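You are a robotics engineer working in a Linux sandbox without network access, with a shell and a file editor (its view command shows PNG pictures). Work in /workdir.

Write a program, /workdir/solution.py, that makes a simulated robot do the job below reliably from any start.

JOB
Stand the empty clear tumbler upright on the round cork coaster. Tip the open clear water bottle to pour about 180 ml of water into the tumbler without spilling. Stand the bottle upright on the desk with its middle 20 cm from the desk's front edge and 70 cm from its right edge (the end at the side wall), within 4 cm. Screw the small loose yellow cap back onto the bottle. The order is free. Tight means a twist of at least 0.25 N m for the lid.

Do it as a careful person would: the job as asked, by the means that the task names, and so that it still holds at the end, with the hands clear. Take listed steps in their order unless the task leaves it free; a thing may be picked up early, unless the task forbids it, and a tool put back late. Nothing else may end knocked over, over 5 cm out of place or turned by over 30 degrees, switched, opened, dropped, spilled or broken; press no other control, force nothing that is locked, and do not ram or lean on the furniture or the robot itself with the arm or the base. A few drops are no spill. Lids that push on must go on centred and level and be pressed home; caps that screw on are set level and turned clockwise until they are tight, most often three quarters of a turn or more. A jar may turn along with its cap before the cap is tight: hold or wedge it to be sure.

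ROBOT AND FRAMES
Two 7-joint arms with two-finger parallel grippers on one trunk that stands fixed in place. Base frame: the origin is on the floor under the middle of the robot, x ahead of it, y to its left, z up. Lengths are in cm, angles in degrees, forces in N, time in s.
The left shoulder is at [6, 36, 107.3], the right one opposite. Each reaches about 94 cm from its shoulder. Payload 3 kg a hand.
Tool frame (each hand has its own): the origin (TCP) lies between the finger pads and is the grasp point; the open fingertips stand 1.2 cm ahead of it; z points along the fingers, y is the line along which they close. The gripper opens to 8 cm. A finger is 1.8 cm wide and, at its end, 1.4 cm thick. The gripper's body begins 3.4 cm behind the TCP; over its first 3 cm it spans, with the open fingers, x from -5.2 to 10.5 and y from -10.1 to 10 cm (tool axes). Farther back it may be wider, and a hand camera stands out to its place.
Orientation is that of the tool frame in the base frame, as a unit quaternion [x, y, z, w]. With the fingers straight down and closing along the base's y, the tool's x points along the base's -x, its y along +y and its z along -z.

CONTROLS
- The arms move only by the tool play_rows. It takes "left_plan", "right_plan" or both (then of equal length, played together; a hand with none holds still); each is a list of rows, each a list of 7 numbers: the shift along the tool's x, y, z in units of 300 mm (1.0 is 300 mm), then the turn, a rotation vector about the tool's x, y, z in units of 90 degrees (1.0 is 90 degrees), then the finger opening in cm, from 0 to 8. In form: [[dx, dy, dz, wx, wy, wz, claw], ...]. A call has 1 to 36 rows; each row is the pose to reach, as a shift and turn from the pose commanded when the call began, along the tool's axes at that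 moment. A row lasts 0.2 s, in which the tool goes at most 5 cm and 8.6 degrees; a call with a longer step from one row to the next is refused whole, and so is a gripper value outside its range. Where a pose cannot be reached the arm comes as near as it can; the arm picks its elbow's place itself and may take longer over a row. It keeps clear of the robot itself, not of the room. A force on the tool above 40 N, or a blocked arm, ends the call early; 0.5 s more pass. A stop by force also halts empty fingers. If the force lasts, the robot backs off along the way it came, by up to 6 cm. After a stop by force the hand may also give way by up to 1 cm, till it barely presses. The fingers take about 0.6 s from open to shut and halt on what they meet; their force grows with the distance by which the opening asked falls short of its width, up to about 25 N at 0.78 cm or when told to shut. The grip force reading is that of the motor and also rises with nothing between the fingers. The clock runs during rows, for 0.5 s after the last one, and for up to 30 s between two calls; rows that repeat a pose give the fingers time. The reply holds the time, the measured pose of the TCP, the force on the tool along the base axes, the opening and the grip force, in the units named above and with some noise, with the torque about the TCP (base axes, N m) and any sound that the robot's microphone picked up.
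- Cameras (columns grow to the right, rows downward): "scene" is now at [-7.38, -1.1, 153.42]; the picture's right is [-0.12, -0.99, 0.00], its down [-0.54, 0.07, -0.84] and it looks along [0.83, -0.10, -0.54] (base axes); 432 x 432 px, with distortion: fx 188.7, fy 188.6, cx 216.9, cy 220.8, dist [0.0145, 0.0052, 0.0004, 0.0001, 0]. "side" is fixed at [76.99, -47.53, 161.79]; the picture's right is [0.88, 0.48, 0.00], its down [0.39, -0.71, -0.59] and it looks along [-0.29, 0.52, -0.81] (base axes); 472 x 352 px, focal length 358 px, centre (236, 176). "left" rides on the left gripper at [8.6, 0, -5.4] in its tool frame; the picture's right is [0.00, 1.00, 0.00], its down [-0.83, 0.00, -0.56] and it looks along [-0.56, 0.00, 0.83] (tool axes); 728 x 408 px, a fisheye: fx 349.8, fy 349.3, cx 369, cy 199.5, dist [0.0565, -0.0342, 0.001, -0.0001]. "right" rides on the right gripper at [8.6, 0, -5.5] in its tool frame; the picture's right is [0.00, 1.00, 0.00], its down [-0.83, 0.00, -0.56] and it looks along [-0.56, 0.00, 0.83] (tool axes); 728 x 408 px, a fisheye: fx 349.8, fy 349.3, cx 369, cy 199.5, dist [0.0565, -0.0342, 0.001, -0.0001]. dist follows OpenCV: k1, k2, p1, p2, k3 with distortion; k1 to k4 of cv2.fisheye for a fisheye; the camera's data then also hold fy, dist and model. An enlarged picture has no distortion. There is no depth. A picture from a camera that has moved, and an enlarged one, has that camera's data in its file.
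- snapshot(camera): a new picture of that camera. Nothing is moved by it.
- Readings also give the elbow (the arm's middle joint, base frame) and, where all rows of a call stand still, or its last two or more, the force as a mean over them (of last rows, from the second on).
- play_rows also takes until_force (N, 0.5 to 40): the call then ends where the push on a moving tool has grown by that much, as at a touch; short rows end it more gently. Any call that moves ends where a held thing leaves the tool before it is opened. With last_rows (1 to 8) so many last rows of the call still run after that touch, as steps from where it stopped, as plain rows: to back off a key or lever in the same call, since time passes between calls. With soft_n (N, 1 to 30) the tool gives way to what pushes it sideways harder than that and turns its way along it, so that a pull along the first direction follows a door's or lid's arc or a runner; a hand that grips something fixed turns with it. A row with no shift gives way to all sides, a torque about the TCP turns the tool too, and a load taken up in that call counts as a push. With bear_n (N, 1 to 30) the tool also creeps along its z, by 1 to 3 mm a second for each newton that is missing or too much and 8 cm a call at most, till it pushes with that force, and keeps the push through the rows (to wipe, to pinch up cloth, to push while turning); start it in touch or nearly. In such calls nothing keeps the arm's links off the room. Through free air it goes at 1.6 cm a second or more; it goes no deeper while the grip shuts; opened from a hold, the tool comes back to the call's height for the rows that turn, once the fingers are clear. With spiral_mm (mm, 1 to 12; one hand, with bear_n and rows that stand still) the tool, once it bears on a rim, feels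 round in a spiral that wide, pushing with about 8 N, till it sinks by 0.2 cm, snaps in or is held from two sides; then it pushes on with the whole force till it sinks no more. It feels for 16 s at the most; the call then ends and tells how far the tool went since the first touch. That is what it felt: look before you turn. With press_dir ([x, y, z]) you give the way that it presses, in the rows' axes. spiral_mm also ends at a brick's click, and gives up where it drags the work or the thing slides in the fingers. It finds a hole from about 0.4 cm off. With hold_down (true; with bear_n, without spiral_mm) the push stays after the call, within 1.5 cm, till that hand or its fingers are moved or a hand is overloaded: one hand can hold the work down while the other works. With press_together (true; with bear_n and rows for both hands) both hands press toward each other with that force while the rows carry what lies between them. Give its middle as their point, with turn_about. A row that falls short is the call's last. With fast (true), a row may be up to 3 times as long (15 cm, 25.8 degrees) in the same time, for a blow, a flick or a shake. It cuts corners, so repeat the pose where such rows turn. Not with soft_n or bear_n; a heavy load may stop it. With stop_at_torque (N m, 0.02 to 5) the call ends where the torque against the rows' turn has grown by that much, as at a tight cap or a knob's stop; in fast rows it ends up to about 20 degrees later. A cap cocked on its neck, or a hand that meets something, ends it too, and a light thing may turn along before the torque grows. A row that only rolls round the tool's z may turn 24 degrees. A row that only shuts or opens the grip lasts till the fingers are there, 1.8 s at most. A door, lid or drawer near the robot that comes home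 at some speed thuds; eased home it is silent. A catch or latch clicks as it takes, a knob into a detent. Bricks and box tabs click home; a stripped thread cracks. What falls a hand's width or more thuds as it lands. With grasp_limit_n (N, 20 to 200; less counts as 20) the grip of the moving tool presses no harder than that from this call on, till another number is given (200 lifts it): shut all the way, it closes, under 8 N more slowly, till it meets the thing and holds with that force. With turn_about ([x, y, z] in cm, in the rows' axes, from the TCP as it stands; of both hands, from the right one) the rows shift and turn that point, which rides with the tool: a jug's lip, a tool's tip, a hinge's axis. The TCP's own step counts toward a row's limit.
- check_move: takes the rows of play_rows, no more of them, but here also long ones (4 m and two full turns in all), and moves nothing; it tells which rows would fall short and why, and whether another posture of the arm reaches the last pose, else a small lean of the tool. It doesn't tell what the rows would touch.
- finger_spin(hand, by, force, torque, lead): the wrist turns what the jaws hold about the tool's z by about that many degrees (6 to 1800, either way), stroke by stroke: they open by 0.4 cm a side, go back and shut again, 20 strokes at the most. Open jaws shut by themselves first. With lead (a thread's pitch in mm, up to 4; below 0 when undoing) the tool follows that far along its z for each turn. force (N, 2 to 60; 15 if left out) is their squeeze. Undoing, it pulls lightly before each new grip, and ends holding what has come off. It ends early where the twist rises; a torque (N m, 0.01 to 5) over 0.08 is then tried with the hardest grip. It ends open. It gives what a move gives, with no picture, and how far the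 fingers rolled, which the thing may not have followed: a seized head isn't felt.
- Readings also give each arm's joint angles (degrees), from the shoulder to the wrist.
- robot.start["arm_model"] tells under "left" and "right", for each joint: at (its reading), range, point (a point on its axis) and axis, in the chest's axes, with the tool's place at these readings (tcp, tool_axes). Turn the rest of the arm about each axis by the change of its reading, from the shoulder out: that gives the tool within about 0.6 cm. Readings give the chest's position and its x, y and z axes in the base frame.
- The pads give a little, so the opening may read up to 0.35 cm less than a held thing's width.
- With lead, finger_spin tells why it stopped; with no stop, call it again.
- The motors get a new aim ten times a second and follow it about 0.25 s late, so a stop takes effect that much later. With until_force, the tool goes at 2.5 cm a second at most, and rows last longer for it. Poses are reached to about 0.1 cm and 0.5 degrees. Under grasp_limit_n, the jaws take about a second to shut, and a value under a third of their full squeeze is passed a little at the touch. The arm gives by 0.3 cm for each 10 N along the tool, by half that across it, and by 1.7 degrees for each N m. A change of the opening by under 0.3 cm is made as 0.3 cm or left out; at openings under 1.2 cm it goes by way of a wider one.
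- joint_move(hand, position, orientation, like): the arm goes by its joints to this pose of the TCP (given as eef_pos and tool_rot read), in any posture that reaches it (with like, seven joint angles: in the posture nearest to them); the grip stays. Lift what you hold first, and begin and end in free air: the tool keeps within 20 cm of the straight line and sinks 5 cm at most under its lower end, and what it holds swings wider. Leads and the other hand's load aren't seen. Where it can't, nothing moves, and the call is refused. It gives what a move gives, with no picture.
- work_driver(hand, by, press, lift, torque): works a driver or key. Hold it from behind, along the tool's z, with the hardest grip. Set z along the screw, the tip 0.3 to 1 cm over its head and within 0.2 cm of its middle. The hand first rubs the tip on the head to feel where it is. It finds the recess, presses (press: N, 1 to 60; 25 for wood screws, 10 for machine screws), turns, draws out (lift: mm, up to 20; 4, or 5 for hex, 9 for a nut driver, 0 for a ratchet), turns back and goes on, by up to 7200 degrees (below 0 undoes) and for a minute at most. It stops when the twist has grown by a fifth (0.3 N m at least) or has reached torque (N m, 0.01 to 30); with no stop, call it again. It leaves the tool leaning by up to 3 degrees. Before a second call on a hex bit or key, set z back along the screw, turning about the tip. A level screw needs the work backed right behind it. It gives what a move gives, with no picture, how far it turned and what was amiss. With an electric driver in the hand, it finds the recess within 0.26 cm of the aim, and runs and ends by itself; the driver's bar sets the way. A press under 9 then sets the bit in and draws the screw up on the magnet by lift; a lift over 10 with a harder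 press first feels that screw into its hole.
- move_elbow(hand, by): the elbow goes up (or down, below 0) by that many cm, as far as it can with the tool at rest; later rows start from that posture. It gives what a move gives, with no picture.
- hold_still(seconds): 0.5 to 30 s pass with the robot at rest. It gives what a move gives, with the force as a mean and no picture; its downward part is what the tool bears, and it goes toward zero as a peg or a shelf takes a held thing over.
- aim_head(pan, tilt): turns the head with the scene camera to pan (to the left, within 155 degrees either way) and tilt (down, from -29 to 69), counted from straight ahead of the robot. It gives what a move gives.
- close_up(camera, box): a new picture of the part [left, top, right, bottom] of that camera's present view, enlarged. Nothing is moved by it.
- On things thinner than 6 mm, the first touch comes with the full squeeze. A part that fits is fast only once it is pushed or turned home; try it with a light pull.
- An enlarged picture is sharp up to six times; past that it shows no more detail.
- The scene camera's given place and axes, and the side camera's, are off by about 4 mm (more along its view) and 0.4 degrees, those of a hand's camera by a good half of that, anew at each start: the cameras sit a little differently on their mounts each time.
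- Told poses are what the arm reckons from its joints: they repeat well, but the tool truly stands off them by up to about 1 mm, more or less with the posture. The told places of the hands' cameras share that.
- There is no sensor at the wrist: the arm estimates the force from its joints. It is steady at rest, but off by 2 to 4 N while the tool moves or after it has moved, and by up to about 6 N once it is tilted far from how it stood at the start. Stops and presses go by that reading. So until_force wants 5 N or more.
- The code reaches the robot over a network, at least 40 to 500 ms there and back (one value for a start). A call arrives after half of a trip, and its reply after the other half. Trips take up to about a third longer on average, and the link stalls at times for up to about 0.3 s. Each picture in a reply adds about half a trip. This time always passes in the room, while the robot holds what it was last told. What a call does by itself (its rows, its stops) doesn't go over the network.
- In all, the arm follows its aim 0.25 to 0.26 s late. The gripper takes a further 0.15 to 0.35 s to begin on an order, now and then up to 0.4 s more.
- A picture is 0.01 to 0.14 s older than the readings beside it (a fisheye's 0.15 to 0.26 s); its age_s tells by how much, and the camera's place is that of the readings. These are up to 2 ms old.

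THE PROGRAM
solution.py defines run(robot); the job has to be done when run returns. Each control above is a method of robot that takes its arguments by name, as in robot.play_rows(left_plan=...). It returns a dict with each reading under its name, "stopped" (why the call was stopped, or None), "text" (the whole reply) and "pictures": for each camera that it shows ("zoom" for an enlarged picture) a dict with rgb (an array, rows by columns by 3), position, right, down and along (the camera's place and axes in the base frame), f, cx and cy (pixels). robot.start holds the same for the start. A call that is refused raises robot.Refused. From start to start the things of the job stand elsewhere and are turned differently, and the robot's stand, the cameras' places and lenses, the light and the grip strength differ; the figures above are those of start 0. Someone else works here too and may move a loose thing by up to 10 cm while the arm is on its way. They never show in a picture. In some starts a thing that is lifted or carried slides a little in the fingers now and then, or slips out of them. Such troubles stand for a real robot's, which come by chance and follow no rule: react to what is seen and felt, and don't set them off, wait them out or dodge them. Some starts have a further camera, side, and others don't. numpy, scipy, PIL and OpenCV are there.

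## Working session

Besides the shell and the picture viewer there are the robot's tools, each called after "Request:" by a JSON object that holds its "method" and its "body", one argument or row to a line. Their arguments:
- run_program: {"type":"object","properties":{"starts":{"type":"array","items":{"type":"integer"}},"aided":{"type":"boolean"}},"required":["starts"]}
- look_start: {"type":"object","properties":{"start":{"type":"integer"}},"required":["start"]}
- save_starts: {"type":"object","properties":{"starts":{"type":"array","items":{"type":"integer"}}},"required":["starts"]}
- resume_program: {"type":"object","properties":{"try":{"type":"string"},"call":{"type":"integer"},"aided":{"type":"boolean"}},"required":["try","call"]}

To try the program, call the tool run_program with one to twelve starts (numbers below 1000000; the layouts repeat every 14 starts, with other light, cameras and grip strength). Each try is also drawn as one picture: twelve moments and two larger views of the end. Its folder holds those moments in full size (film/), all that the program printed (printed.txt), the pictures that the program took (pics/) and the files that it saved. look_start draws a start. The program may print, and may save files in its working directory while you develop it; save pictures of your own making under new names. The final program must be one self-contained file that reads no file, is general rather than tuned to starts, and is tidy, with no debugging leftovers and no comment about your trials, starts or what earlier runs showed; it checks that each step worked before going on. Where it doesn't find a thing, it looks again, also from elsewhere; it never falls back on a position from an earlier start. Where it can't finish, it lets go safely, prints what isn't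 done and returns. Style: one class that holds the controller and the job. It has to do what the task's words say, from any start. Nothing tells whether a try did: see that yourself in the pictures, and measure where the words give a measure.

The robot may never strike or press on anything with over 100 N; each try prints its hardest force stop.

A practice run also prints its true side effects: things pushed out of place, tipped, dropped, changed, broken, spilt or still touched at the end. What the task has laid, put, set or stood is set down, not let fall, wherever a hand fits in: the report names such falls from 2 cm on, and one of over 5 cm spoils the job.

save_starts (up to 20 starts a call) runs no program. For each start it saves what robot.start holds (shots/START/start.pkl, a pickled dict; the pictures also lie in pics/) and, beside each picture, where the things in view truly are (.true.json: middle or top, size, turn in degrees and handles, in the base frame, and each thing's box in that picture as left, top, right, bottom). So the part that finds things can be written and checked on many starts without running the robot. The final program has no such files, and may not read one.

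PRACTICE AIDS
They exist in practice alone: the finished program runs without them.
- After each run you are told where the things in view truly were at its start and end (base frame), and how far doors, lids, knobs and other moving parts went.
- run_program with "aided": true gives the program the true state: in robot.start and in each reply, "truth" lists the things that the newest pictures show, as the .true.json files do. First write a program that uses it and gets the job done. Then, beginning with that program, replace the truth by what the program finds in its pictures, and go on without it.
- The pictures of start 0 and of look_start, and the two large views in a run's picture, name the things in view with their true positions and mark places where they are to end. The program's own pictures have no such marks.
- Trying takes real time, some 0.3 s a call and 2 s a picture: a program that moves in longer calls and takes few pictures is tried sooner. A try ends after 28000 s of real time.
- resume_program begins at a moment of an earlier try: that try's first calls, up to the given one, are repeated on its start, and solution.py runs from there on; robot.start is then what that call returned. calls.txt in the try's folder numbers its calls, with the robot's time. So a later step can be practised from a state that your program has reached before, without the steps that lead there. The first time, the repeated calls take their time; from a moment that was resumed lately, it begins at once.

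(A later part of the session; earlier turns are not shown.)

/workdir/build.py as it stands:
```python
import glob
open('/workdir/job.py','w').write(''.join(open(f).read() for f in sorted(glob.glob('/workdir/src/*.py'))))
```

```bash
cd /workdir; ls; wc -l src/*.py dev/*.py build.py; cat src/a_head.py
```

```text
build.py
dev
job.py
pics
runs
shots
solution.py
src
start0
  136 src/a_head.py
    0 src/b_vision.py
  242 src/c_control.py
    0 src/d_look.py
  137 src/e_handle.py
  162 src/f_job.py
    0 src/g_rest.py
   37 dev/cam.py
   61 dev/fake.py
   59 dev/kin.py
   60 dev/lib.py
   22 dev/track.py
    2 build.py
  918 total
"""Stand the tumbler on the coaster, pour 180 ml into it, cap the bottle and stand it at its place.

The right hand moves the tumbler, watches the pour, fits the cap and carries the closed bottle.
The left hand pours and holds the bottle against the twist. Things are found with the hand
cameras, and every move is first rehearsed on a model of the arms.

Units are cm, degrees and ml. A pose is [x, y, z, yaw, pitch, roll]: pitch 0 points the fingers
down, pitch 90 points them level toward yaw, and roll turns about the fingers.
"""
import itertools
import math

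import cv2
import numpy as np
from scipy.spatial.transform import Rotation

# The job
POUR_ML = 180.0
GOAL_FROM_FRONT, GOAL_FROM_RIGHT, GOAL_TOLERANCE = 20.0, 70.0, 4.0
TIGHT_TORQUE = 0.38

# The things: heights count from each thing's foot
DESK_TOP = 75.0
COASTER_RADIUS, COASTER_HEIGHT = 5.0, 0.6
CAP_RADIUS, CAP_HEIGHT = 1.6, 1.32
RIM_RADIUS, TUMBLER_HEIGHT = 3.82, 9.2
TUMBLER_INSIDE = np.array([[1.1, 3.25], [9.2, 3.68]])  # height, radius
BOTTLE_RADIUS, BOTTLE_HEIGHT, MOUTH_RADIUS = 3.2, 21.3, 1.1
BOTTLE_INSIDE = np.array([[0.15, 2.6], [1.0, 3.12], [13.6, 3.12], [15, 2.9], [19.3, 1.15], [21.3, 1.1]])
LABEL_LOW, LABEL_HIGH = 6.25, 11.1
COLLAR_RADIUS, COLLAR_LOW, COLLAR_HIGH = 1.6, 19.85, 20.2  # the yellow band under the thread
CAP_SEATED, CAP_TIGHT = 20.65, 20.38  # the cap's lower edge on the neck
THREAD_PITCH_MM = 3.2
OUTLINES = {  # stacked cylinders: radius, top
    "tumbler": [(4.0, TUMBLER_HEIGHT)],
    "bottle": [(3.25, 16.5), (2.3, 19.0), (1.7, 21.8)],
    "cap": [(CAP_RADIUS, CAP_HEIGHT)],
    "coaster": [(COASTER_RADIUS, COASTER_HEIGHT)],
}

# The handling
CAMERA_IN_TOOL, CAMERA_LEAN = np.array([8.6, 0.0, -5.45]), 34.0
FINGERTIP = 1.2
CARRY_HEIGHT = 2.2
CARRY_SPEED = 8.0
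BOTTLE_GRIP_HEIGHT, BOTTLE_GRIP_SHORT = 8.0, 0.4
OPENINGS = {("right", "tumbler"): 3.4, ("right", "cap"): 5.0, ("right", "bottle"): 6.0, ("left", "bottle"): 8.0}
GRIPPED = {("right", "tumbler"): (0.15, 1.0), ("right", "cap"): (2.7, 3.4), ("right", "bottle"): (2.7, 3.5),
           ("left", "bottle"): (5.6, 6.6)}
YAWS = {"left": range(-110, 11, 5), "right": range(-100, 221, 10)}
CLUTTER_FROM_FRONT, CLUTTER_HEIGHT = 48.0, 25.0  # the back of the desk is kept clear of
REST = {"left": np.array([60.0, 30.0, 120.0, -15.0, 0.0, 0.0]), "right": np.array([60.0, -24.0, 118.0, 15.0, 0.0, 0.0])}
SIDE_GRIP_POSE = np.array([66.0, 34.0, 116.0, -45.0, 90.0, 180.0])
SIDE_GRIP_POSTURE = [-80.0, 30.0, 90.0, 125.0, 135.0, 30.0, 20.0]
PARKING_Y = -34.0
LIP_SHORT = 0.6  # the stream leaves the lip this far before the tumbler's middle
WATCH_DIP = 20.0
POUR_SLACK = 7.0
ATTEMPTS = 5

UP = np.array([0.0, 0.0, 1.0])
OTHER = {"left": "right", "right": "left"}


class Setback(Exception):
    """A step did not work out and has to be tried again from a safe state."""


def turn_of(pose):
    """Rotation matrices of one or more poses."""
    pose = np.asarray(pose, float)
    angles = pose[..., 3:].reshape(-1, 3) * [1, -1, 1] + [0, 180, 0]
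    return Rotation.from_euler("ZYZ", angles, degrees=True).as_matrix().reshape(pose.shape[:-1] + (3, 3))


def pose_with(point, in_tool, yaw, pitch, roll=0.0):
    """The pose that brings a point which rides with the tool to the given point."""
    pose = np.array([0.0, 0.0, 0.0, yaw, pitch, roll])
    pose[:3] = point - turn_of(pose) @ np.asarray(in_tool, float)
    return pose


def shifted(pose, shift):
    return pose + np.concatenate([shift, np.zeros(3)])


def heading(yaw):
    return np.array([math.cos(math.radians(yaw)), math.sin(math.radians(yaw)), 0.0])


def circle(count):
    angle = np.arange(count) * 2 * math.pi / count
    return np.stack([np.cos(angle), np.sin(angle), np.zeros(count)], axis=1)


def apart(a, b):
    """Distance along the desk."""
    return np.linalg.norm(np.asarray(a)[..., :2] - np.asarray(b)[..., :2], axis=-1)


def hand_balls(opening):
    """The gripper, its camera and the wrist as rows of x, y, z, radius; the four finger balls come first."""
    balls = [(0, side * (opening / 2 + out), z, radius)
             for side in (-1, 1) for out, z, radius in ((0.7, 0.2, 1.0), (1.1, -2.0, 1.4))]
    balls += [(5.3 * x, 10.2 * y, z, 0) for x, y, _ in circle(16) for z in (-3.4, -7.0, -10.0)]
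    balls += [(x, y, -3.4, 0) for x in (-2.5, 2.5) for y in (-5.5, -2, 2, 5.5)]
    balls += [(x, y, z, 0) for x in (7.0, 11.0) for y in (-1.5, 1.5) for z in (-4.0, -8.0)]
    balls += [(0, -5.2, -8, 4.6), (0, 5.2, -8, 4.6), (9, 0, -6.2, 2.0), (0, 0, -13.5, 5.0),
              (4.5, 0, -13.0, 4.2), (0, 0, -20.7, 5.8)]
    return np.array(balls, float)


def thing_balls(name):
    """An upright thing as rows of x, y, z, radius, about the middle of its foot."""
    radius, height = OUTLINES[name][0][0], OUTLINES[name][-1][1]
    balls = [(*(radius * point), 0) for point in circle(10)]
    for z in np.arange(radius, height, 2.5):
        balls.append((0, 0, z, next(r for r, top in OUTLINES[name] if z <= top)))
    return np.array(balls, float)


def tumbler_volume(level):
    """Water in the tumbler when its surface stands that high over the foot."""
    floor, low = TUMBLER_INSIDE[0]
    high = np.interp(level, *TUMBLER_INSIDE.T)
    return math.pi * max(level - floor, 0.0) * (low * low + low * high + high * high) / 3


def bottle_capacity(tilt):
    """The most water that stays in the bottle at that tilt."""
    z = np.linspace(BOTTLE_INSIDE[0, 0], BOTTLE_HEIGHT, 200)
    radius = np.interp(z, *BOTTLE_INSIDE.T)
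    surface = np.clip((MOUTH_RADIUS - (BOTTLE_HEIGHT - z) / math.tan(math.radians(tilt))) / radius, -1, 1)
    area = radius ** 2 * (np.arccos(surface) - surface * np.sqrt(1 - surface ** 2))
    return float(area.sum() * (z[1] - z[0]))
```

```bash
cd /workdir; cat src/c_control.py
```

```text
class PouringJob:
    """The controller of the two arms and the job that they do."""

    def __init__(self, robot):
        self.robot = robot
        self.state = robot.start
        self.random = np.random.default_rng(0)
        self.arm = {hand: self.arm_geometry(hand) for hand in OTHER}
        self.pose = {hand: np.array([*self.state[hand + "_eef_pos"], 0.0, 0.0, 0.0]) for hand in OTHER}
        self.commanded = {hand: self.measured(hand) for hand in OTHER}
        self.claw = {hand: 8.0 for hand in OTHER}
        self.load = {hand: None for hand in OTHER}  # name, and foot and axes in the tool frame
        self.place = {}  # the middle of the foot of each thing that stands on the desk
        self.front = self.goal = None
        self.poured = 0.0
        self.cap_is_tight = False

    # Model of the arms

    def arm_geometry(self, hand):
        """Joints of an arm in the base frame, and the balls that stand for its forearm."""
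        model = self.state["arm_model"][hand]
        chest, axes = np.array(self.state["chest position"]), np.array(self.state["chest axes"])
        points, spin = chest + np.array(model["point"]) @ axes, np.array(model["axis"]) @ axes
        spin /= np.linalg.norm(spin, axis=1, keepdims=True)
        limits = np.array(model["range"], float)
        limits[3, 0] = 27.0  # the elbow is straight there
        elbow, wrist = points[3], points[4]
        housing = spin[5] * (1 if hand == "right" else -1)
        back = (elbow - wrist) / np.linalg.norm(elbow - wrist)
        forearm = [(*(wrist + back * b + housing * h), radius) for b, h, radius in
                   ((0, 0, 6), (0, 7.5, 5.5), (9, 7.5, 4.5), (17, 4, 5.5), (25, 0, 7), (39, 0, 9))]
        return {"at": np.array(model["at"]), "points": points, "spin": spin, "limits": limits,
                "tcp": chest + np.array(model["tcp"]) @ axes,
                "axes": self.measured(hand)[1], "forearm": np.array(forearm)}

    def kinematics(self, hand, joints):
        """For rows of joint angles: the TCP, the tool's axes, the Jacobian and the forearm's balls."""
        arm = self.arm[hand]
        turn, shift = np.tile(np.eye(3), (len(joints), 1, 1)), np.zeros((len(joints), 3))
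        points, spins, forearm = [], [], None
        for i, (point, spin) in enumerate(zip(arm["points"], arm["spin"])):
            points.append(turn @ point + shift)
            spins.append(turn @ spin)
            turn = turn @ Rotation.from_rotvec(np.outer(joints[:, i] - arm["at"][i], spin), degrees=True).as_matrix()
            shift = points[-1] - turn @ point
            if i == 4:
                forearm = arm["forearm"][:, :3] @ turn.swapaxes(1, 2) + shift[:, None]
        tcp = turn @ arm["tcp"] + shift
        points, spins = np.stack(points, 1), np.stack(spins, 1)
        jacobian = np.concatenate([np.cross(spins, tcp[:, None] - points), 30 * spins], axis=2).swapaxes(1, 2)
        return tcp, turn @ arm["axes"], jacobian, forearm

    def follow(self, hand, joints, poses, rounds=2):
        """Joint angles that reach the poses with the least motion, as the arm itself does, and what they miss by."""
        goal, limits = turn_of(poses), self.arm[hand]["limits"]
        for remaining in range(rounds, -1, -1):
            tcp, axes, jacobian, _ = self.kinematics(hand, joints)
            error = np.hstack([poses[:, :3] - tcp, 30 * Rotation.from_matrix(goal @ axes.swapaxes(1, 2)).as_rotvec()])
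            if not remaining:
                return joints, np.linalg.norm(error, axis=1)
            gain = np.linalg.solve(jacobian @ jacobian.swapaxes(1, 2) + 0.3 * np.eye(6), error[..., None])
            step = np.degrees(jacobian.swapaxes(1, 2) @ gain)[..., 0]
            step /= np.maximum(1, np.abs(step).max(axis=1, keepdims=True) / 15)
            joints = np.clip(joints + step, limits[:, 0], limits[:, 1])

    def body(self, hand, joints, load, opening):
        """Centres and radii of the balls of a hand, its forearm and, last, its load."""
        tcp, axes, _, forearm = self.kinematics(hand, joints)
        own = hand_balls(opening)
        centres = [own[:, :3] @ axes.swapaxes(1, 2) + tcp[:, None], forearm]
        radii = [own[:, 3], self.arm[hand]["forearm"][:, 3]]
        if load:
            name, foot, thing_axes = load
            balls = thing_balls(name)
            centres.append((balls[:, :3] @ thing_axes.T + foot) @ axes.swapaxes(1, 2) + tcp[:, None])
            radii.append(balls[:, 3])
        return np.concatenate(centres, axis=1), np.concatenate(radii), len(own) + forearm.shape[1]

    def arm_balls(self, hand, joints=None, load=None):
        """The solid balls of an arm, by default as it stands, for the other arm to keep clear of."""
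        joints = self.joints(hand) if joints is None else joints
        centres, radii, _ = self.body(hand, joints[None], load or self.load[hand], self.claw[hand])
        return np.column_stack([centres[0], radii])[radii > 0]

    def clearance(self, centres, radii, own, things, other_arm):
        """The least gap of each body to the desk, the things on it and the other arm."""
        x, y, z = centres[..., 0], centres[..., 1], centres[..., 2] - DESK_TOP
        desk = np.hypot(np.maximum(self.front - x, 0), np.maximum(z, 0)) - radii
        back = np.maximum(self.front + CLUTTER_FROM_FRONT - x, z - CLUTTER_HEIGHT) - radii
        gaps = [desk[:, 4:own].min(axis=1) + 0.3, back.min(axis=1) + 2]
        for name, foot in things.items():
            beside = np.hypot(x - foot[0], y - foot[1])
            for radius, top in OUTLINES[name]:
                over = z + DESK_TOP - foot[2] - top
                gaps.append((np.maximum(beside - radius, over * (3 if top < 2 else 1)) - radii).min(axis=1))
        solid = radii > 0
        between = np.linalg.norm(centres[:, solid, None] - other_arm[:, :3], axis=3)
        gaps.append((between - radii[solid, None] - other_arm[:, 3]).min(axis=(1, 2)) - 2)
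        return np.min(gaps, axis=0)

    def rehearse(self, hand, paths, ignore=(), jump=True, load=None, opening=None, other_arm=None):
        """Costs of candidate paths (infinite where one does not work) and the joint angles at their ends.

        With jump, the way to a path's first pose only settles the posture and is not checked.
        """
        paths = np.asarray(paths, float)
        count, limits = len(paths), self.arm[hand]["limits"]
        start, joints = np.tile(self.pose[hand], (count, 1)), np.tile(self.joints(hand), (count, 1))
        load = load or self.load[hand]
        opening = self.claw[hand] if opening is None else opening
        other_arm = self.arm_balls(OTHER[hand]) if other_arm is None else other_arm
        things = {name: foot for name, foot in self.place.items() if name not in ignore}
        works, margin, gap = np.ones(count, bool), np.full(count, np.inf), np.full(count, np.inf)
        for leg in range(paths.shape[1]):
            way = paths[:, leg] - start
            checked = leg > 0 or not jump
            size = max(np.linalg.norm(way[:, :3], axis=1).max() / 2.5, np.abs(way[:, 3:]).sum(axis=1).max() / 8)
            steps = max(1, math.ceil(size if checked else size / 2))
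            for step in range(1, steps + 1):
                live = np.flatnonzero(works)
                if not len(live):
                    break
                poses = start[live] + way[live] * step / steps
                angles, miss = self.follow(hand, joints[live], poses, 2 if step < steps else 4)
                joints[live] = angles
                if checked or step == steps:
                    room = np.minimum(angles - limits[:, 0], limits[:, 1] - angles).min(axis=1)
                    free = self.clearance(*self.body(hand, angles, load, opening), things, other_arm)
                    margin[live], gap[live] = np.minimum(margin[live], room), np.minimum(gap[live], free)
                    works[live] = (miss < 0.4) & (room > 3) & (free > 0.4)
            start = paths[:, leg]
        cost = 2 * (np.maximum(25 - margin, 0) / 20) ** 2 + 3 * (np.maximum(4 - gap, 0) / 3.5) ** 2
        return np.where(works, cost, np.inf), joints

    # Moves

    def measured(self, hand):
        return np.array(self.state[hand + "_eef_pos"]), Rotation.from_quat(self.state[hand + "_tool_rot"]).as_matrix()

    def joints(self, hand):
        return np.array(self.state[hand + "_joint angles"])

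    def resume_from_reading(self, hand):
        """Take over the pose in which the robot itself has left a hand."""
        position, axes = self.commanded[hand] = self.measured(hand)
        pose = self.pose[hand] = np.concatenate([position, self.pose[hand][3:]])
        if pose[4] == 0:
            pose[3] += Rotation.from_matrix(axes @ turn_of(pose).T).as_rotvec(degrees=True)[2]

    def play(self, hand, poses, **options):
        """Run through the poses in one call; tells why it was stopped, if it was."""
        poses = np.asarray(poses, float)
        position, axes = self.commanded[hand]
        shifts = (poses[:, :3] - position) @ axes / 30
        turns = Rotation.from_matrix(axes.T @ turn_of(poses)).as_rotvec(degrees=True) / 90
        rows = np.column_stack([shifts, turns, np.full(len(poses), self.claw[hand])])
        self.state = self.robot.play_rows(**{hand + "_plan": rows.tolist()}, **options)
        position, axes = self.measured(hand)
        poses = np.vstack([self.pose[hand], poses])
        errors = Rotation.from_matrix(axes @ turn_of(poses).swapaxes(1, 2)).as_rotvec()
        misses = np.linalg.norm(poses[:, :3] - position, axis=1) + 20 * np.linalg.norm(errors, axis=1)
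        stopped = self.state["stopped"] or ("the arm fell short" if misses[-1] > 1.5 else None)
        if stopped or "bear_n" in options:
            self.pose[hand] = poses[np.argmin(misses)]
            self.resume_from_reading(hand)
        else:
            # Readings jitter and commands drift: the belief lies between the two.
            self.pose[hand] = poses[-1]
            self.commanded[hand] = (poses[-1, :3] + 0.4 * (position - poses[-1, :3]),
                                    Rotation.from_rotvec(0.4 * errors[-1]).as_matrix() @ turn_of(poses[-1]))
        return stopped

    def move(self, hand, goal, speed=15.0, turn_rate=26.0):
        """A straight, eased move."""
        start = self.pose[hand]
        way = goal - start
        count = max(2, math.ceil(5 * max(np.linalg.norm(way[:3]) / speed, np.abs(way[3:]).sum() / turn_rate)))
        parts = math.ceil(count / 36)
        time = np.linspace(0, 1, math.ceil(count / parts) + 1)[1:]
        for part in range(parts):
            stopped = self.play(hand, start + np.outer((part + time * time * (3 - 2 * time)) / parts, way))
            if stopped:
                raise Setback(stopped)

    def feel(self, hand, goal, speed=2.0, force=6.0):
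        """A slow move that ends at a touch; tells whether there was one."""
        start = self.pose[hand]
        count = min(36, max(2, math.ceil(5 * np.linalg.norm((goal - start)[:3]) / speed)))
        return bool(self.play(hand, np.linspace(start, goal, count + 1)[1:], until_force=force))

    def feel_down(self, hand, height, speed=1.5):
        """Lower the TCP toward a height; an early touch counts only if it is felt twice. Tells the height left."""
        goal, before = self.pose[hand].copy(), np.inf
        goal[2] = height
        while self.feel(hand, goal, speed):
            left = self.pose[hand][2] - height
            if left < 0.6 or before - left < 0.3:
                break
            before = left
        return self.pose[hand][2] - height

    def travel(self, hand, goal, **options):
        if not self.try_travel(hand, goal, **options):
            raise Setback(f"the {hand} hand finds no clear way")

    def try_travel(self, hand, goal, ignore=(), speed=15.0, climb=25.0):
        """Go to a pose by the cheapest clear way that rises by climb at the most; tells whether there is one."""
        start = self.pose[hand]
        paths = [[start, start, goal]]
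        for height in max(start[2], goal[2]) + np.linspace(0, climb, 6):
            paths.append([shifted(end, UP * (height - end[2])) for end in (start, goal)] + [goal])
        fair = self.rehearse(hand, [[start], [goal]], ignore)[0].max() + 0.7
        for more in (0, 150, 400):
            paths += [self.detour(start, goal, climb) for _ in range(more)]
            cost, _ = self.rehearse(hand, paths, ignore, jump=False)
            if cost.min() < fair:
                break
        if not np.isfinite(cost.min()):
            return False
        legs = np.diff(np.array([[start] + path for path in paths]), axis=1)
        for pose in paths[np.argmin(cost + np.linalg.norm(legs[..., :3], axis=2).sum(axis=1) / 30)]:
            if np.abs(pose - self.pose[hand]).max() > 0.02:
                self.move(hand, pose, speed)
        return True

    def detour(self, start, goal, climb):
        """A path to the goal by way of two random poses."""
        spread = self.random.uniform(3, 16)
        path = [start + (goal - start) * share for share in np.sort(self.random.uniform(-0.3, 1.3, 2)).clip(0, 1)]
        for pose in path:
            pose[[0, 1, 3]] += self.random.normal(0, spread, 3)
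            pose[2] += self.random.uniform(0, climb) * self.random.integers(2)
        return path + [goal]

    def set_claw(self, hand, opening):
        """Open or shut the fingers and wait for them; tells the opening that they reach."""
        self.claw[hand] = opening
        self.state = self.robot.play_rows(**{hand + "_plan": [[0, 0, 0, 0, 0, 0, opening]] * 5})
        return self.state[hand + "_opening"]
```

```bash
cd /workdir; cat src/e_handle.py src/f_job.py
```

```text
    # Taking things and putting them down

    def grips(self, hand, name):
        """Ways to hold a thing, as pitch, roll and the load that the hand then has."""
        if hand == "left":
            ways = [(90, 180, [BOTTLE_GRIP_SHORT, 0, -BOTTLE_GRIP_HEIGHT])]
        elif name == "bottle":
            ways = [(pitch, 0, [0, 0, -CAP_TIGHT - 0.4]) for pitch in (0, 12, 24)]
        elif name == "cap":
            ways = [(pitch, 0, [0, 0, -heading(pitch) @ [FINGERTIP, 0.9, 0] - 0.15]) for pitch in (0, 12, 21)]
        else:
            ways = [(pitch, 0, [0, side * (RIM_RADIUS - 0.1), depth - TUMBLER_HEIGHT]) for side in (-1, 1)
                    for pitch, depth in ((0, 2.1), (10, 1.9), (-10, 1.9), (20, 1.4), (-20, 1.4), (25, 1.1))]
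        axes = [turn_of([0, 0, 0, 0, pitch, roll]).T for pitch, roll, _ in ways]
        return [(pitch, roll, (name, back @ foot, back)) for (pitch, roll, foot), back in zip(ways, axes)]

    def stand_offs(self, hand, name, grip):
        """The poses on the way in to a grip, from each of which the thing is looked at."""
        if hand == "left":
            return [shifted(grip, UP * up - heading(grip[3]) * back) for back, up in ((13, 12), (7, 0))]
        return [shifted(grip, UP * up) for up in ((10, 3) if name == "cap" else (13, 4.5))]

    def plan_put(self, hand, grip, spots, ignore=()):
        """Poses that stand a load on the spots, with their costs."""
        pitch, roll, load = grip
        poses = np.array([pose_with(spot, load[1], yaw, pitch, roll) for spot in spots for yaw in YAWS[hand]])
        paths = [[self.stand_offs(hand, load[0], pose)[-1], shifted(pose, UP * CARRY_HEIGHT), pose] for pose in poses]
        return poses, self.rehearse(hand, paths, (load[0], *ignore), load=load, opening=OPENINGS[hand, load[0]])[0]

    def plan_take(self, hand, name, spots=None, ignore=(), level=False):
        """The best cost, grip and way in for taking a thing, so that it can also be stood on one of the spots."""
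        best = (np.inf, None, None)
        for grip in self.grips(hand, name)[:1 if level else None]:
            pitch, roll, load = grip
            poses = [pose_with(self.place[name], load[1], yaw, pitch, roll) for yaw in YAWS[hand]]
            paths = np.array([self.stand_offs(hand, name, pose) + [pose] for pose in poses])
            cost, _ = self.rehearse(hand, paths, (name, *ignore), opening=OPENINGS[hand, name])
            cost += np.abs(paths[:, 0, 3] - self.pose[hand][3]) / 200 + abs(pitch) % 90 / 40
            if spots is not None and cost.min() < best[0]:
                cost += self.plan_put(hand, grip, spots, ignore)[1].min()
            if cost.min() < best[0]:
                best = (cost.min(), grip, paths[np.argmin(cost)])
        return best

    def take(self, hand, name, spots=None, ignore=(), level=False):
        """Close in on a thing, looking at it on the way, and grip it."""
        for _ in range(ATTEMPTS):
            _, grip, path = self.plan_take(hand, name, spots, ignore, level)
            if grip is None:
                raise Setback(f"the {hand} hand can't get at the {name}")
            self.travel(hand, path[0])
            if self.close_in(hand, name, path):
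                break
        else:
            raise Setback(f"the {name} does not stay in one place")
        low, high = GRIPPED[hand, name]
        if not low < self.set_claw(hand, 0.0) < high:
            self.set_claw(hand, OPENINGS[hand, name])
            self.back_off(hand, name)
            raise Setback(f"the grip missed the {name}")
        position, axes = self.measured(hand)
        foot = axes.T @ (self.place.pop(name) - position)
        self.load[hand] = (name, np.array([foot[0], grip[2][1][1], foot[2]]), grip[2][2])

    def close_in(self, hand, name, path):
        """Follow the way in, corrected by each look; tells whether the thing was still there."""
        planned = self.place[name]
        self.set_claw(hand, OPENINGS[hand, name])
        for pose in path[1:]:
            seen = self.look(hand, name)
            shift = self.place[name] - planned
            if not seen or np.linalg.norm(shift) > 2.0:
                self.move(hand, path[0])
                if not seen:
                    self.search(name)
                return False
            if pose is not path[-1] and np.any(pose != path[-1]):
                self.move(hand, shifted(pose, shift), speed=10)
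        way = path[-1, :3] - path[-2, :3]
        self.move(hand, shifted(path[-1], shift - way * 0.8), speed=6)
        if hand == "left":
            self.move(hand, shifted(path[-1], shift), speed=4)
        elif self.feel_down(hand, path[-1, 2] + shift[2]) > 0.5:
            self.move(hand, path[0])
            return False
        return True

    def holds(self, hand):
        name = self.load[hand][0]
        low, high = GRIPPED[hand, name]
        return low < self.state[hand + "_opening"] < high

    def foot_of_load(self, hand):
        position, axes = self.measured(hand)
        return position + axes @ self.load[hand][1]

    def lift(self, hand):
        """Raise the load just clear of the desk and make sure that it came along."""
        self.move(hand, shifted(self.pose[hand], UP * (DESK_TOP + CARRY_HEIGHT - self.foot_of_load(hand)[2])), speed=3)
        if not self.holds(hand):
            raise Setback(f"the {self.load[hand][0]} slipped out")

    def carry(self, hand, spots, extra=0.0, ignore=()):
        """Carry the load low over the desk to the best of the spots; tells that spot."""
        _, _, _, yaw, pitch, roll = self.pose[hand]
        poses, cost = self.plan_put(hand, (pitch, roll, self.load[hand]), spots, ignore)
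        cost += np.repeat(np.broadcast_to(extra, len(spots)), len(YAWS[hand])) + np.abs(poses[:, 3] - yaw) / 100
        for choice in np.argsort(cost)[:4]:
            if np.isfinite(cost[choice]):
                spot = spots[choice // len(YAWS[hand])]
                if self.carry_to(hand, shifted(poses[choice], UP * (DESK_TOP + CARRY_HEIGHT - spot[2]))):
                    return spot
        raise Setback(f"there is no way to carry the {self.load[hand][0]} to its place")

    def carry_to(self, hand, goal):
        """Travel with the load, as low as the things in the way allow; tells whether there was a way."""
        return any(self.try_travel(hand, goal, speed=CARRY_SPEED, climb=climb) for climb in (0.0, 12.0))

    def set_down(self, hand, height):
        """Lower the load until it stands on a surface at that height."""
        self.feel_down(hand, self.pose[hand][2] - (self.foot_of_load(hand)[2] - height) - 0.5)
        if not self.holds(hand):
            raise Setback(f"the {self.load[hand][0]} slipped out")
        self.place[self.load[hand][0]] = np.array([*self.foot_of_load(hand)[:2], height])

    def let_go(self, hand):
        name = self.load[hand][0]
        self.set_claw(hand, OPENINGS[hand, name])
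        self.load[hand] = None
        self.back_off(hand, name)

    def back_off(self, hand, name):
        """Draw the open fingers straight away from a thing, then farther where there is room."""
        far, near = self.stand_offs(hand, name, self.pose[hand])
        self.move(hand, near, speed=6)
        self.try_travel(hand, far)

    # The steps of the job

    def free_spots(self, xs, ys, gap, apart_from):
        """Points on the desk, xs counted from its front edge, that keep a gap to the given things."""
        spots = [np.array([self.front + x, y, DESK_TOP]) for x in xs for y in ys]
        return [spot for spot in spots
                if all(apart(spot, self.place[name]) > gap for name in apart_from if name in self.place)]

    def park_cap(self, needed):
        """Lay the cap before the right shoulder, clear of the coaster and of the left arm's work."""
        others = ("tumbler", "coaster", "bottle")
        if self.place["cap"][1] < PARKING_Y + 8 and self.plan_take("right", "cap", level=True)[0] < 3 \
                and apart(self.place["cap"], self.place["coaster"]) > 13:
            return
        spots = self.free_spots((8, 14, 20), PARKING_Y + np.array([4, -2, -8, -14]), 14, others)
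        spots = sorted(spots, key=lambda spot: apart(spot, [self.front + 12, PARKING_Y]))[:4]
        if not needed and (not spots or self.plan_take("right", "cap", spots)[0] > 4.5):
            return
        if self.load["left"]:
            self.let_go("left")
            self.rest("left")
        self.take("right", "cap", spots)
        self.lift("right")
        self.carry("right", spots, extra=np.arange(len(spots)) * 0.2)
        self.set_down("right", DESK_TOP)
        self.let_go("right")

    def tumbler_is_placed(self):
        return apart(self.place["tumbler"], self.place["coaster"]) < 1.2

    def place_tumbler(self):
        if self.tumbler_is_placed():
            return
        if not self.cap_is_tight:
            self.park_cap(needed=False)
        self.look("left")
        self.take("right", "tumbler", [self.place["coaster"] + UP * COASTER_HEIGHT], ignore=("coaster",))
        self.lift("right")
        for _ in range(ATTEMPTS):
            self.look("left")
            spot = self.carry("right", [self.place["coaster"] + UP * COASTER_HEIGHT], ignore=("coaster",))
            self.look("right", "coaster") or self.look("left", "coaster")
            if apart(spot, self.place["coaster"]) < 2.0:
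                break
        self.move("right", shifted(self.pose["right"], (self.place["coaster"] - self.foot_of_load("right")) * [1, 1, 0]))
        self.set_down("right", DESK_TOP + COASTER_HEIGHT)
        self.let_go("right")
        if not (self.look("right", "tumbler", "coaster") and self.tumbler_is_placed()):
            raise Setback("the tumbler is not seen in the middle of the coaster")

    def turn_left_hand_level(self):
        """Swing the left wrist over, high above the desk, into the posture for gripping from the side."""
        if self.pose["left"][4] != 0:
            return
        self.travel("left", np.array([*REST["left"][:3], 0.0, 0.0, 0.0]))
        orientation = Rotation.from_matrix(turn_of(SIDE_GRIP_POSE)).as_quat()
        self.state = self.robot.joint_move(hand="left", position=SIDE_GRIP_POSE[:3].tolist(),
                                           orientation=orientation.tolist(), like=SIDE_GRIP_POSTURE)
        self.pose["left"] = SIDE_GRIP_POSE.copy()
        self.resume_from_reading("left")
        if self.state["stopped"]:
            raise Setback(self.state["stopped"])

    def rest(self, hand):
        """Take a hand up and aside, to where its camera overlooks the desk."""
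        self.travel(hand, SIDE_GRIP_POSE if hand == "left" and self.pose[hand][4] != 0 else REST[hand])

    def pouring_pose(self, yaw, way, tilt):
        """The left hand's pose with the bottle tilted toward the tumbler; way 1 tips it to the hand's right."""
        _, foot, axes = self.load["left"]
        forward = heading(yaw - 90 * way)
        lip = foot + axes[:, 2] * BOTTLE_HEIGHT + [0, way * MOUTH_RADIUS, 0]
        pose = pose_with(self.place["tumbler"] - forward * LIP_SHORT, lip, yaw, 90, 180 + way * max(tilt, 55))
        cos, sin, _ = heading(tilt)
        hanging = max(-foot[0] * cos + BOTTLE_RADIUS * sin, math.hypot(10.2 * sin, 5.3 * cos))
        over_rim = self.place["tumbler"][2] + TUMBLER_HEIGHT + 3.0 - (lip[0] - 3.0) * cos
        pose[2], pose[5] = max(DESK_TOP + CARRY_HEIGHT + hanging, over_rim), 180 + way * tilt
        return pose

    def plan_pour(self):
        """From which side to pour, and the right hand's pose for watching the level meanwhile."""
        sides = list(itertools.product(YAWS["left"], (1, -1)))
        paths = np.array([[self.pouring_pose(*side, tilt) for tilt in (0, 30, 55, 75, 95)] for side in sides])
        nowhere = np.array([[0.0, 0.0, -100.0, 0.0]])
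        cost, tilted = self.rehearse("left", paths, ("tumbler", "coaster"), other_arm=nowhere)
        _, upright = self.rehearse("left", paths[:, :1], other_arm=nowhere)
        cost += [(way < 0) * 1.5 + abs(yaw - self.pose["left"][3]) / 150 for yaw, way in sides]
        target = self.place["tumbler"] + UP * 6.0
        views = np.array([pose_with(target - reach * (heading(yaw) * math.cos(dip) - UP * math.sin(dip)),
                                    CAMERA_IN_TOOL, yaw, 90 - CAMERA_LEAN - WATCH_DIP + 4)
                          for yaw in range(-30, 150, 10) for reach in (24, 29, 35)
                          for dip in [math.radians(WATCH_DIP)]])
        eyes = views[:, :3] + turn_of(views) @ CAMERA_IN_TOOL
        sights = eyes[:, None] + (target - eyes)[:, None] * np.linspace(0, 1, 12)[:, None]
        best = (np.inf, None, None)
        for choice in np.argsort(cost)[:5]:
            if cost[choice] < best[0]:
                pouring = self.arm_balls("left", tilted[choice])
                busy = np.vstack([pouring, self.arm_balls("left", upright[choice]), self.arm_balls("left")])
                total = cost[choice] + self.rehearse("right", views[:, None], other_arm=busy)[0]
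                blocking = pouring[np.linalg.norm(pouring[:, :3] - target, axis=1) > 9]
                open_by = (np.linalg.norm(sights[:, :, None] - blocking[:, :3], axis=3) - blocking[:, 3]).min(axis=(1, 2))
                total += np.where(open_by < 4.5, np.inf, apart(eyes, target) / 20)
                total += (1 + turn_of(views)[:, :2, 2] @ heading(sides[choice][0] - 90 * sides[choice][1])[:2] / 0.6) / 2
                if total.min() < best[0]:
                    best = (total.min(), sides[choice], views[np.argmin(total)])
        if best[1] is None:
            raise Setback("no pose is found to pour from")
        return best[1:]

    def pour_water(self):
        if self.poured > POUR_ML - POUR_SLACK:
            return
        self.park_cap(needed=False)
        self.rest("right")
        self.look("right")
        self.turn_left_hand_level()
        self.take("left", "bottle")
        side, view = self.plan_pour()
        self.travel("right", view)
        if not self.look("right", "tumbler") or not self.tumbler_is_placed():
            raise Setback("the tumbler is not seen on the coaster")
        self.lift("left")
        if not self.carry_to("left", self.pouring_pose(*side, 0)):
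            raise Setback("there is no way to carry the bottle to the tumbler")
        self.pour(side)
        self.rest("right")
        self.stand_bottle_for_capping()

    def tilt_to(self, side, tilt, rate):
        """Turn the bottle along its pouring path at that many degrees a second."""
        now = (self.pose["left"][5] - 180) * side[1]
        count = min(36, max(1, math.ceil(abs(tilt - now) / rate * 5)))
        poses = np.array([self.pouring_pose(*side, angle) for angle in np.linspace(now, tilt, count + 1)[1:]])
        stopped = self.play("left", poses)
        if stopped:
            raise Setback(stopped)

    def stand_bottle_for_capping(self):
        """Stand the bottle where both hands reach it well; the left hand keeps hold of it."""
        spots = self.free_spots((8, 12, 16, 20), range(-18, 16, 4), 11.5, ("coaster", "tumbler", "cap"))
        above = [[pose_with(spot + UP * 23, [0, 0, 0], 20, 0)] for spot in spots]
        extra = self.rehearse("right", above, other_arm=np.array([[0.0, 0.0, -100.0, 0.0]]))[0]
        self.carry("left", spots, extra + apart(np.array(spots), self.foot_of_load("left")) / 30)
        self.set_down("left", DESK_TOP)

    def place_bottle(self):
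        if self.load["left"]:
            self.let_go("left")
        self.rest("left")
        offsets = np.vstack([[0, 0, 0]] + [radius * circle(8) for radius in (1.2, 2.4, 3.2)])
        spots = [spot for spot in self.goal + offsets
                 if apart(spot, self.place["coaster"]) > COASTER_RADIUS + BOTTLE_RADIUS + 0.3]
        spots = spots[:1 if apart(self.goal, self.place["tumbler"]) > 9 else 6]
        self.take("right", "bottle", spots)
        self.lift("right")
        self.carry("right", spots, extra=apart(np.array(spots), self.goal), ignore=("coaster",))
        self.set_down("right", DESK_TOP)
        self.let_go("right")
        if not self.look("right", "bottle") or apart(self.place["bottle"], self.goal) > GOAL_TOLERANCE - 0.5:
            raise Setback("the bottle is not seen at its place")
```

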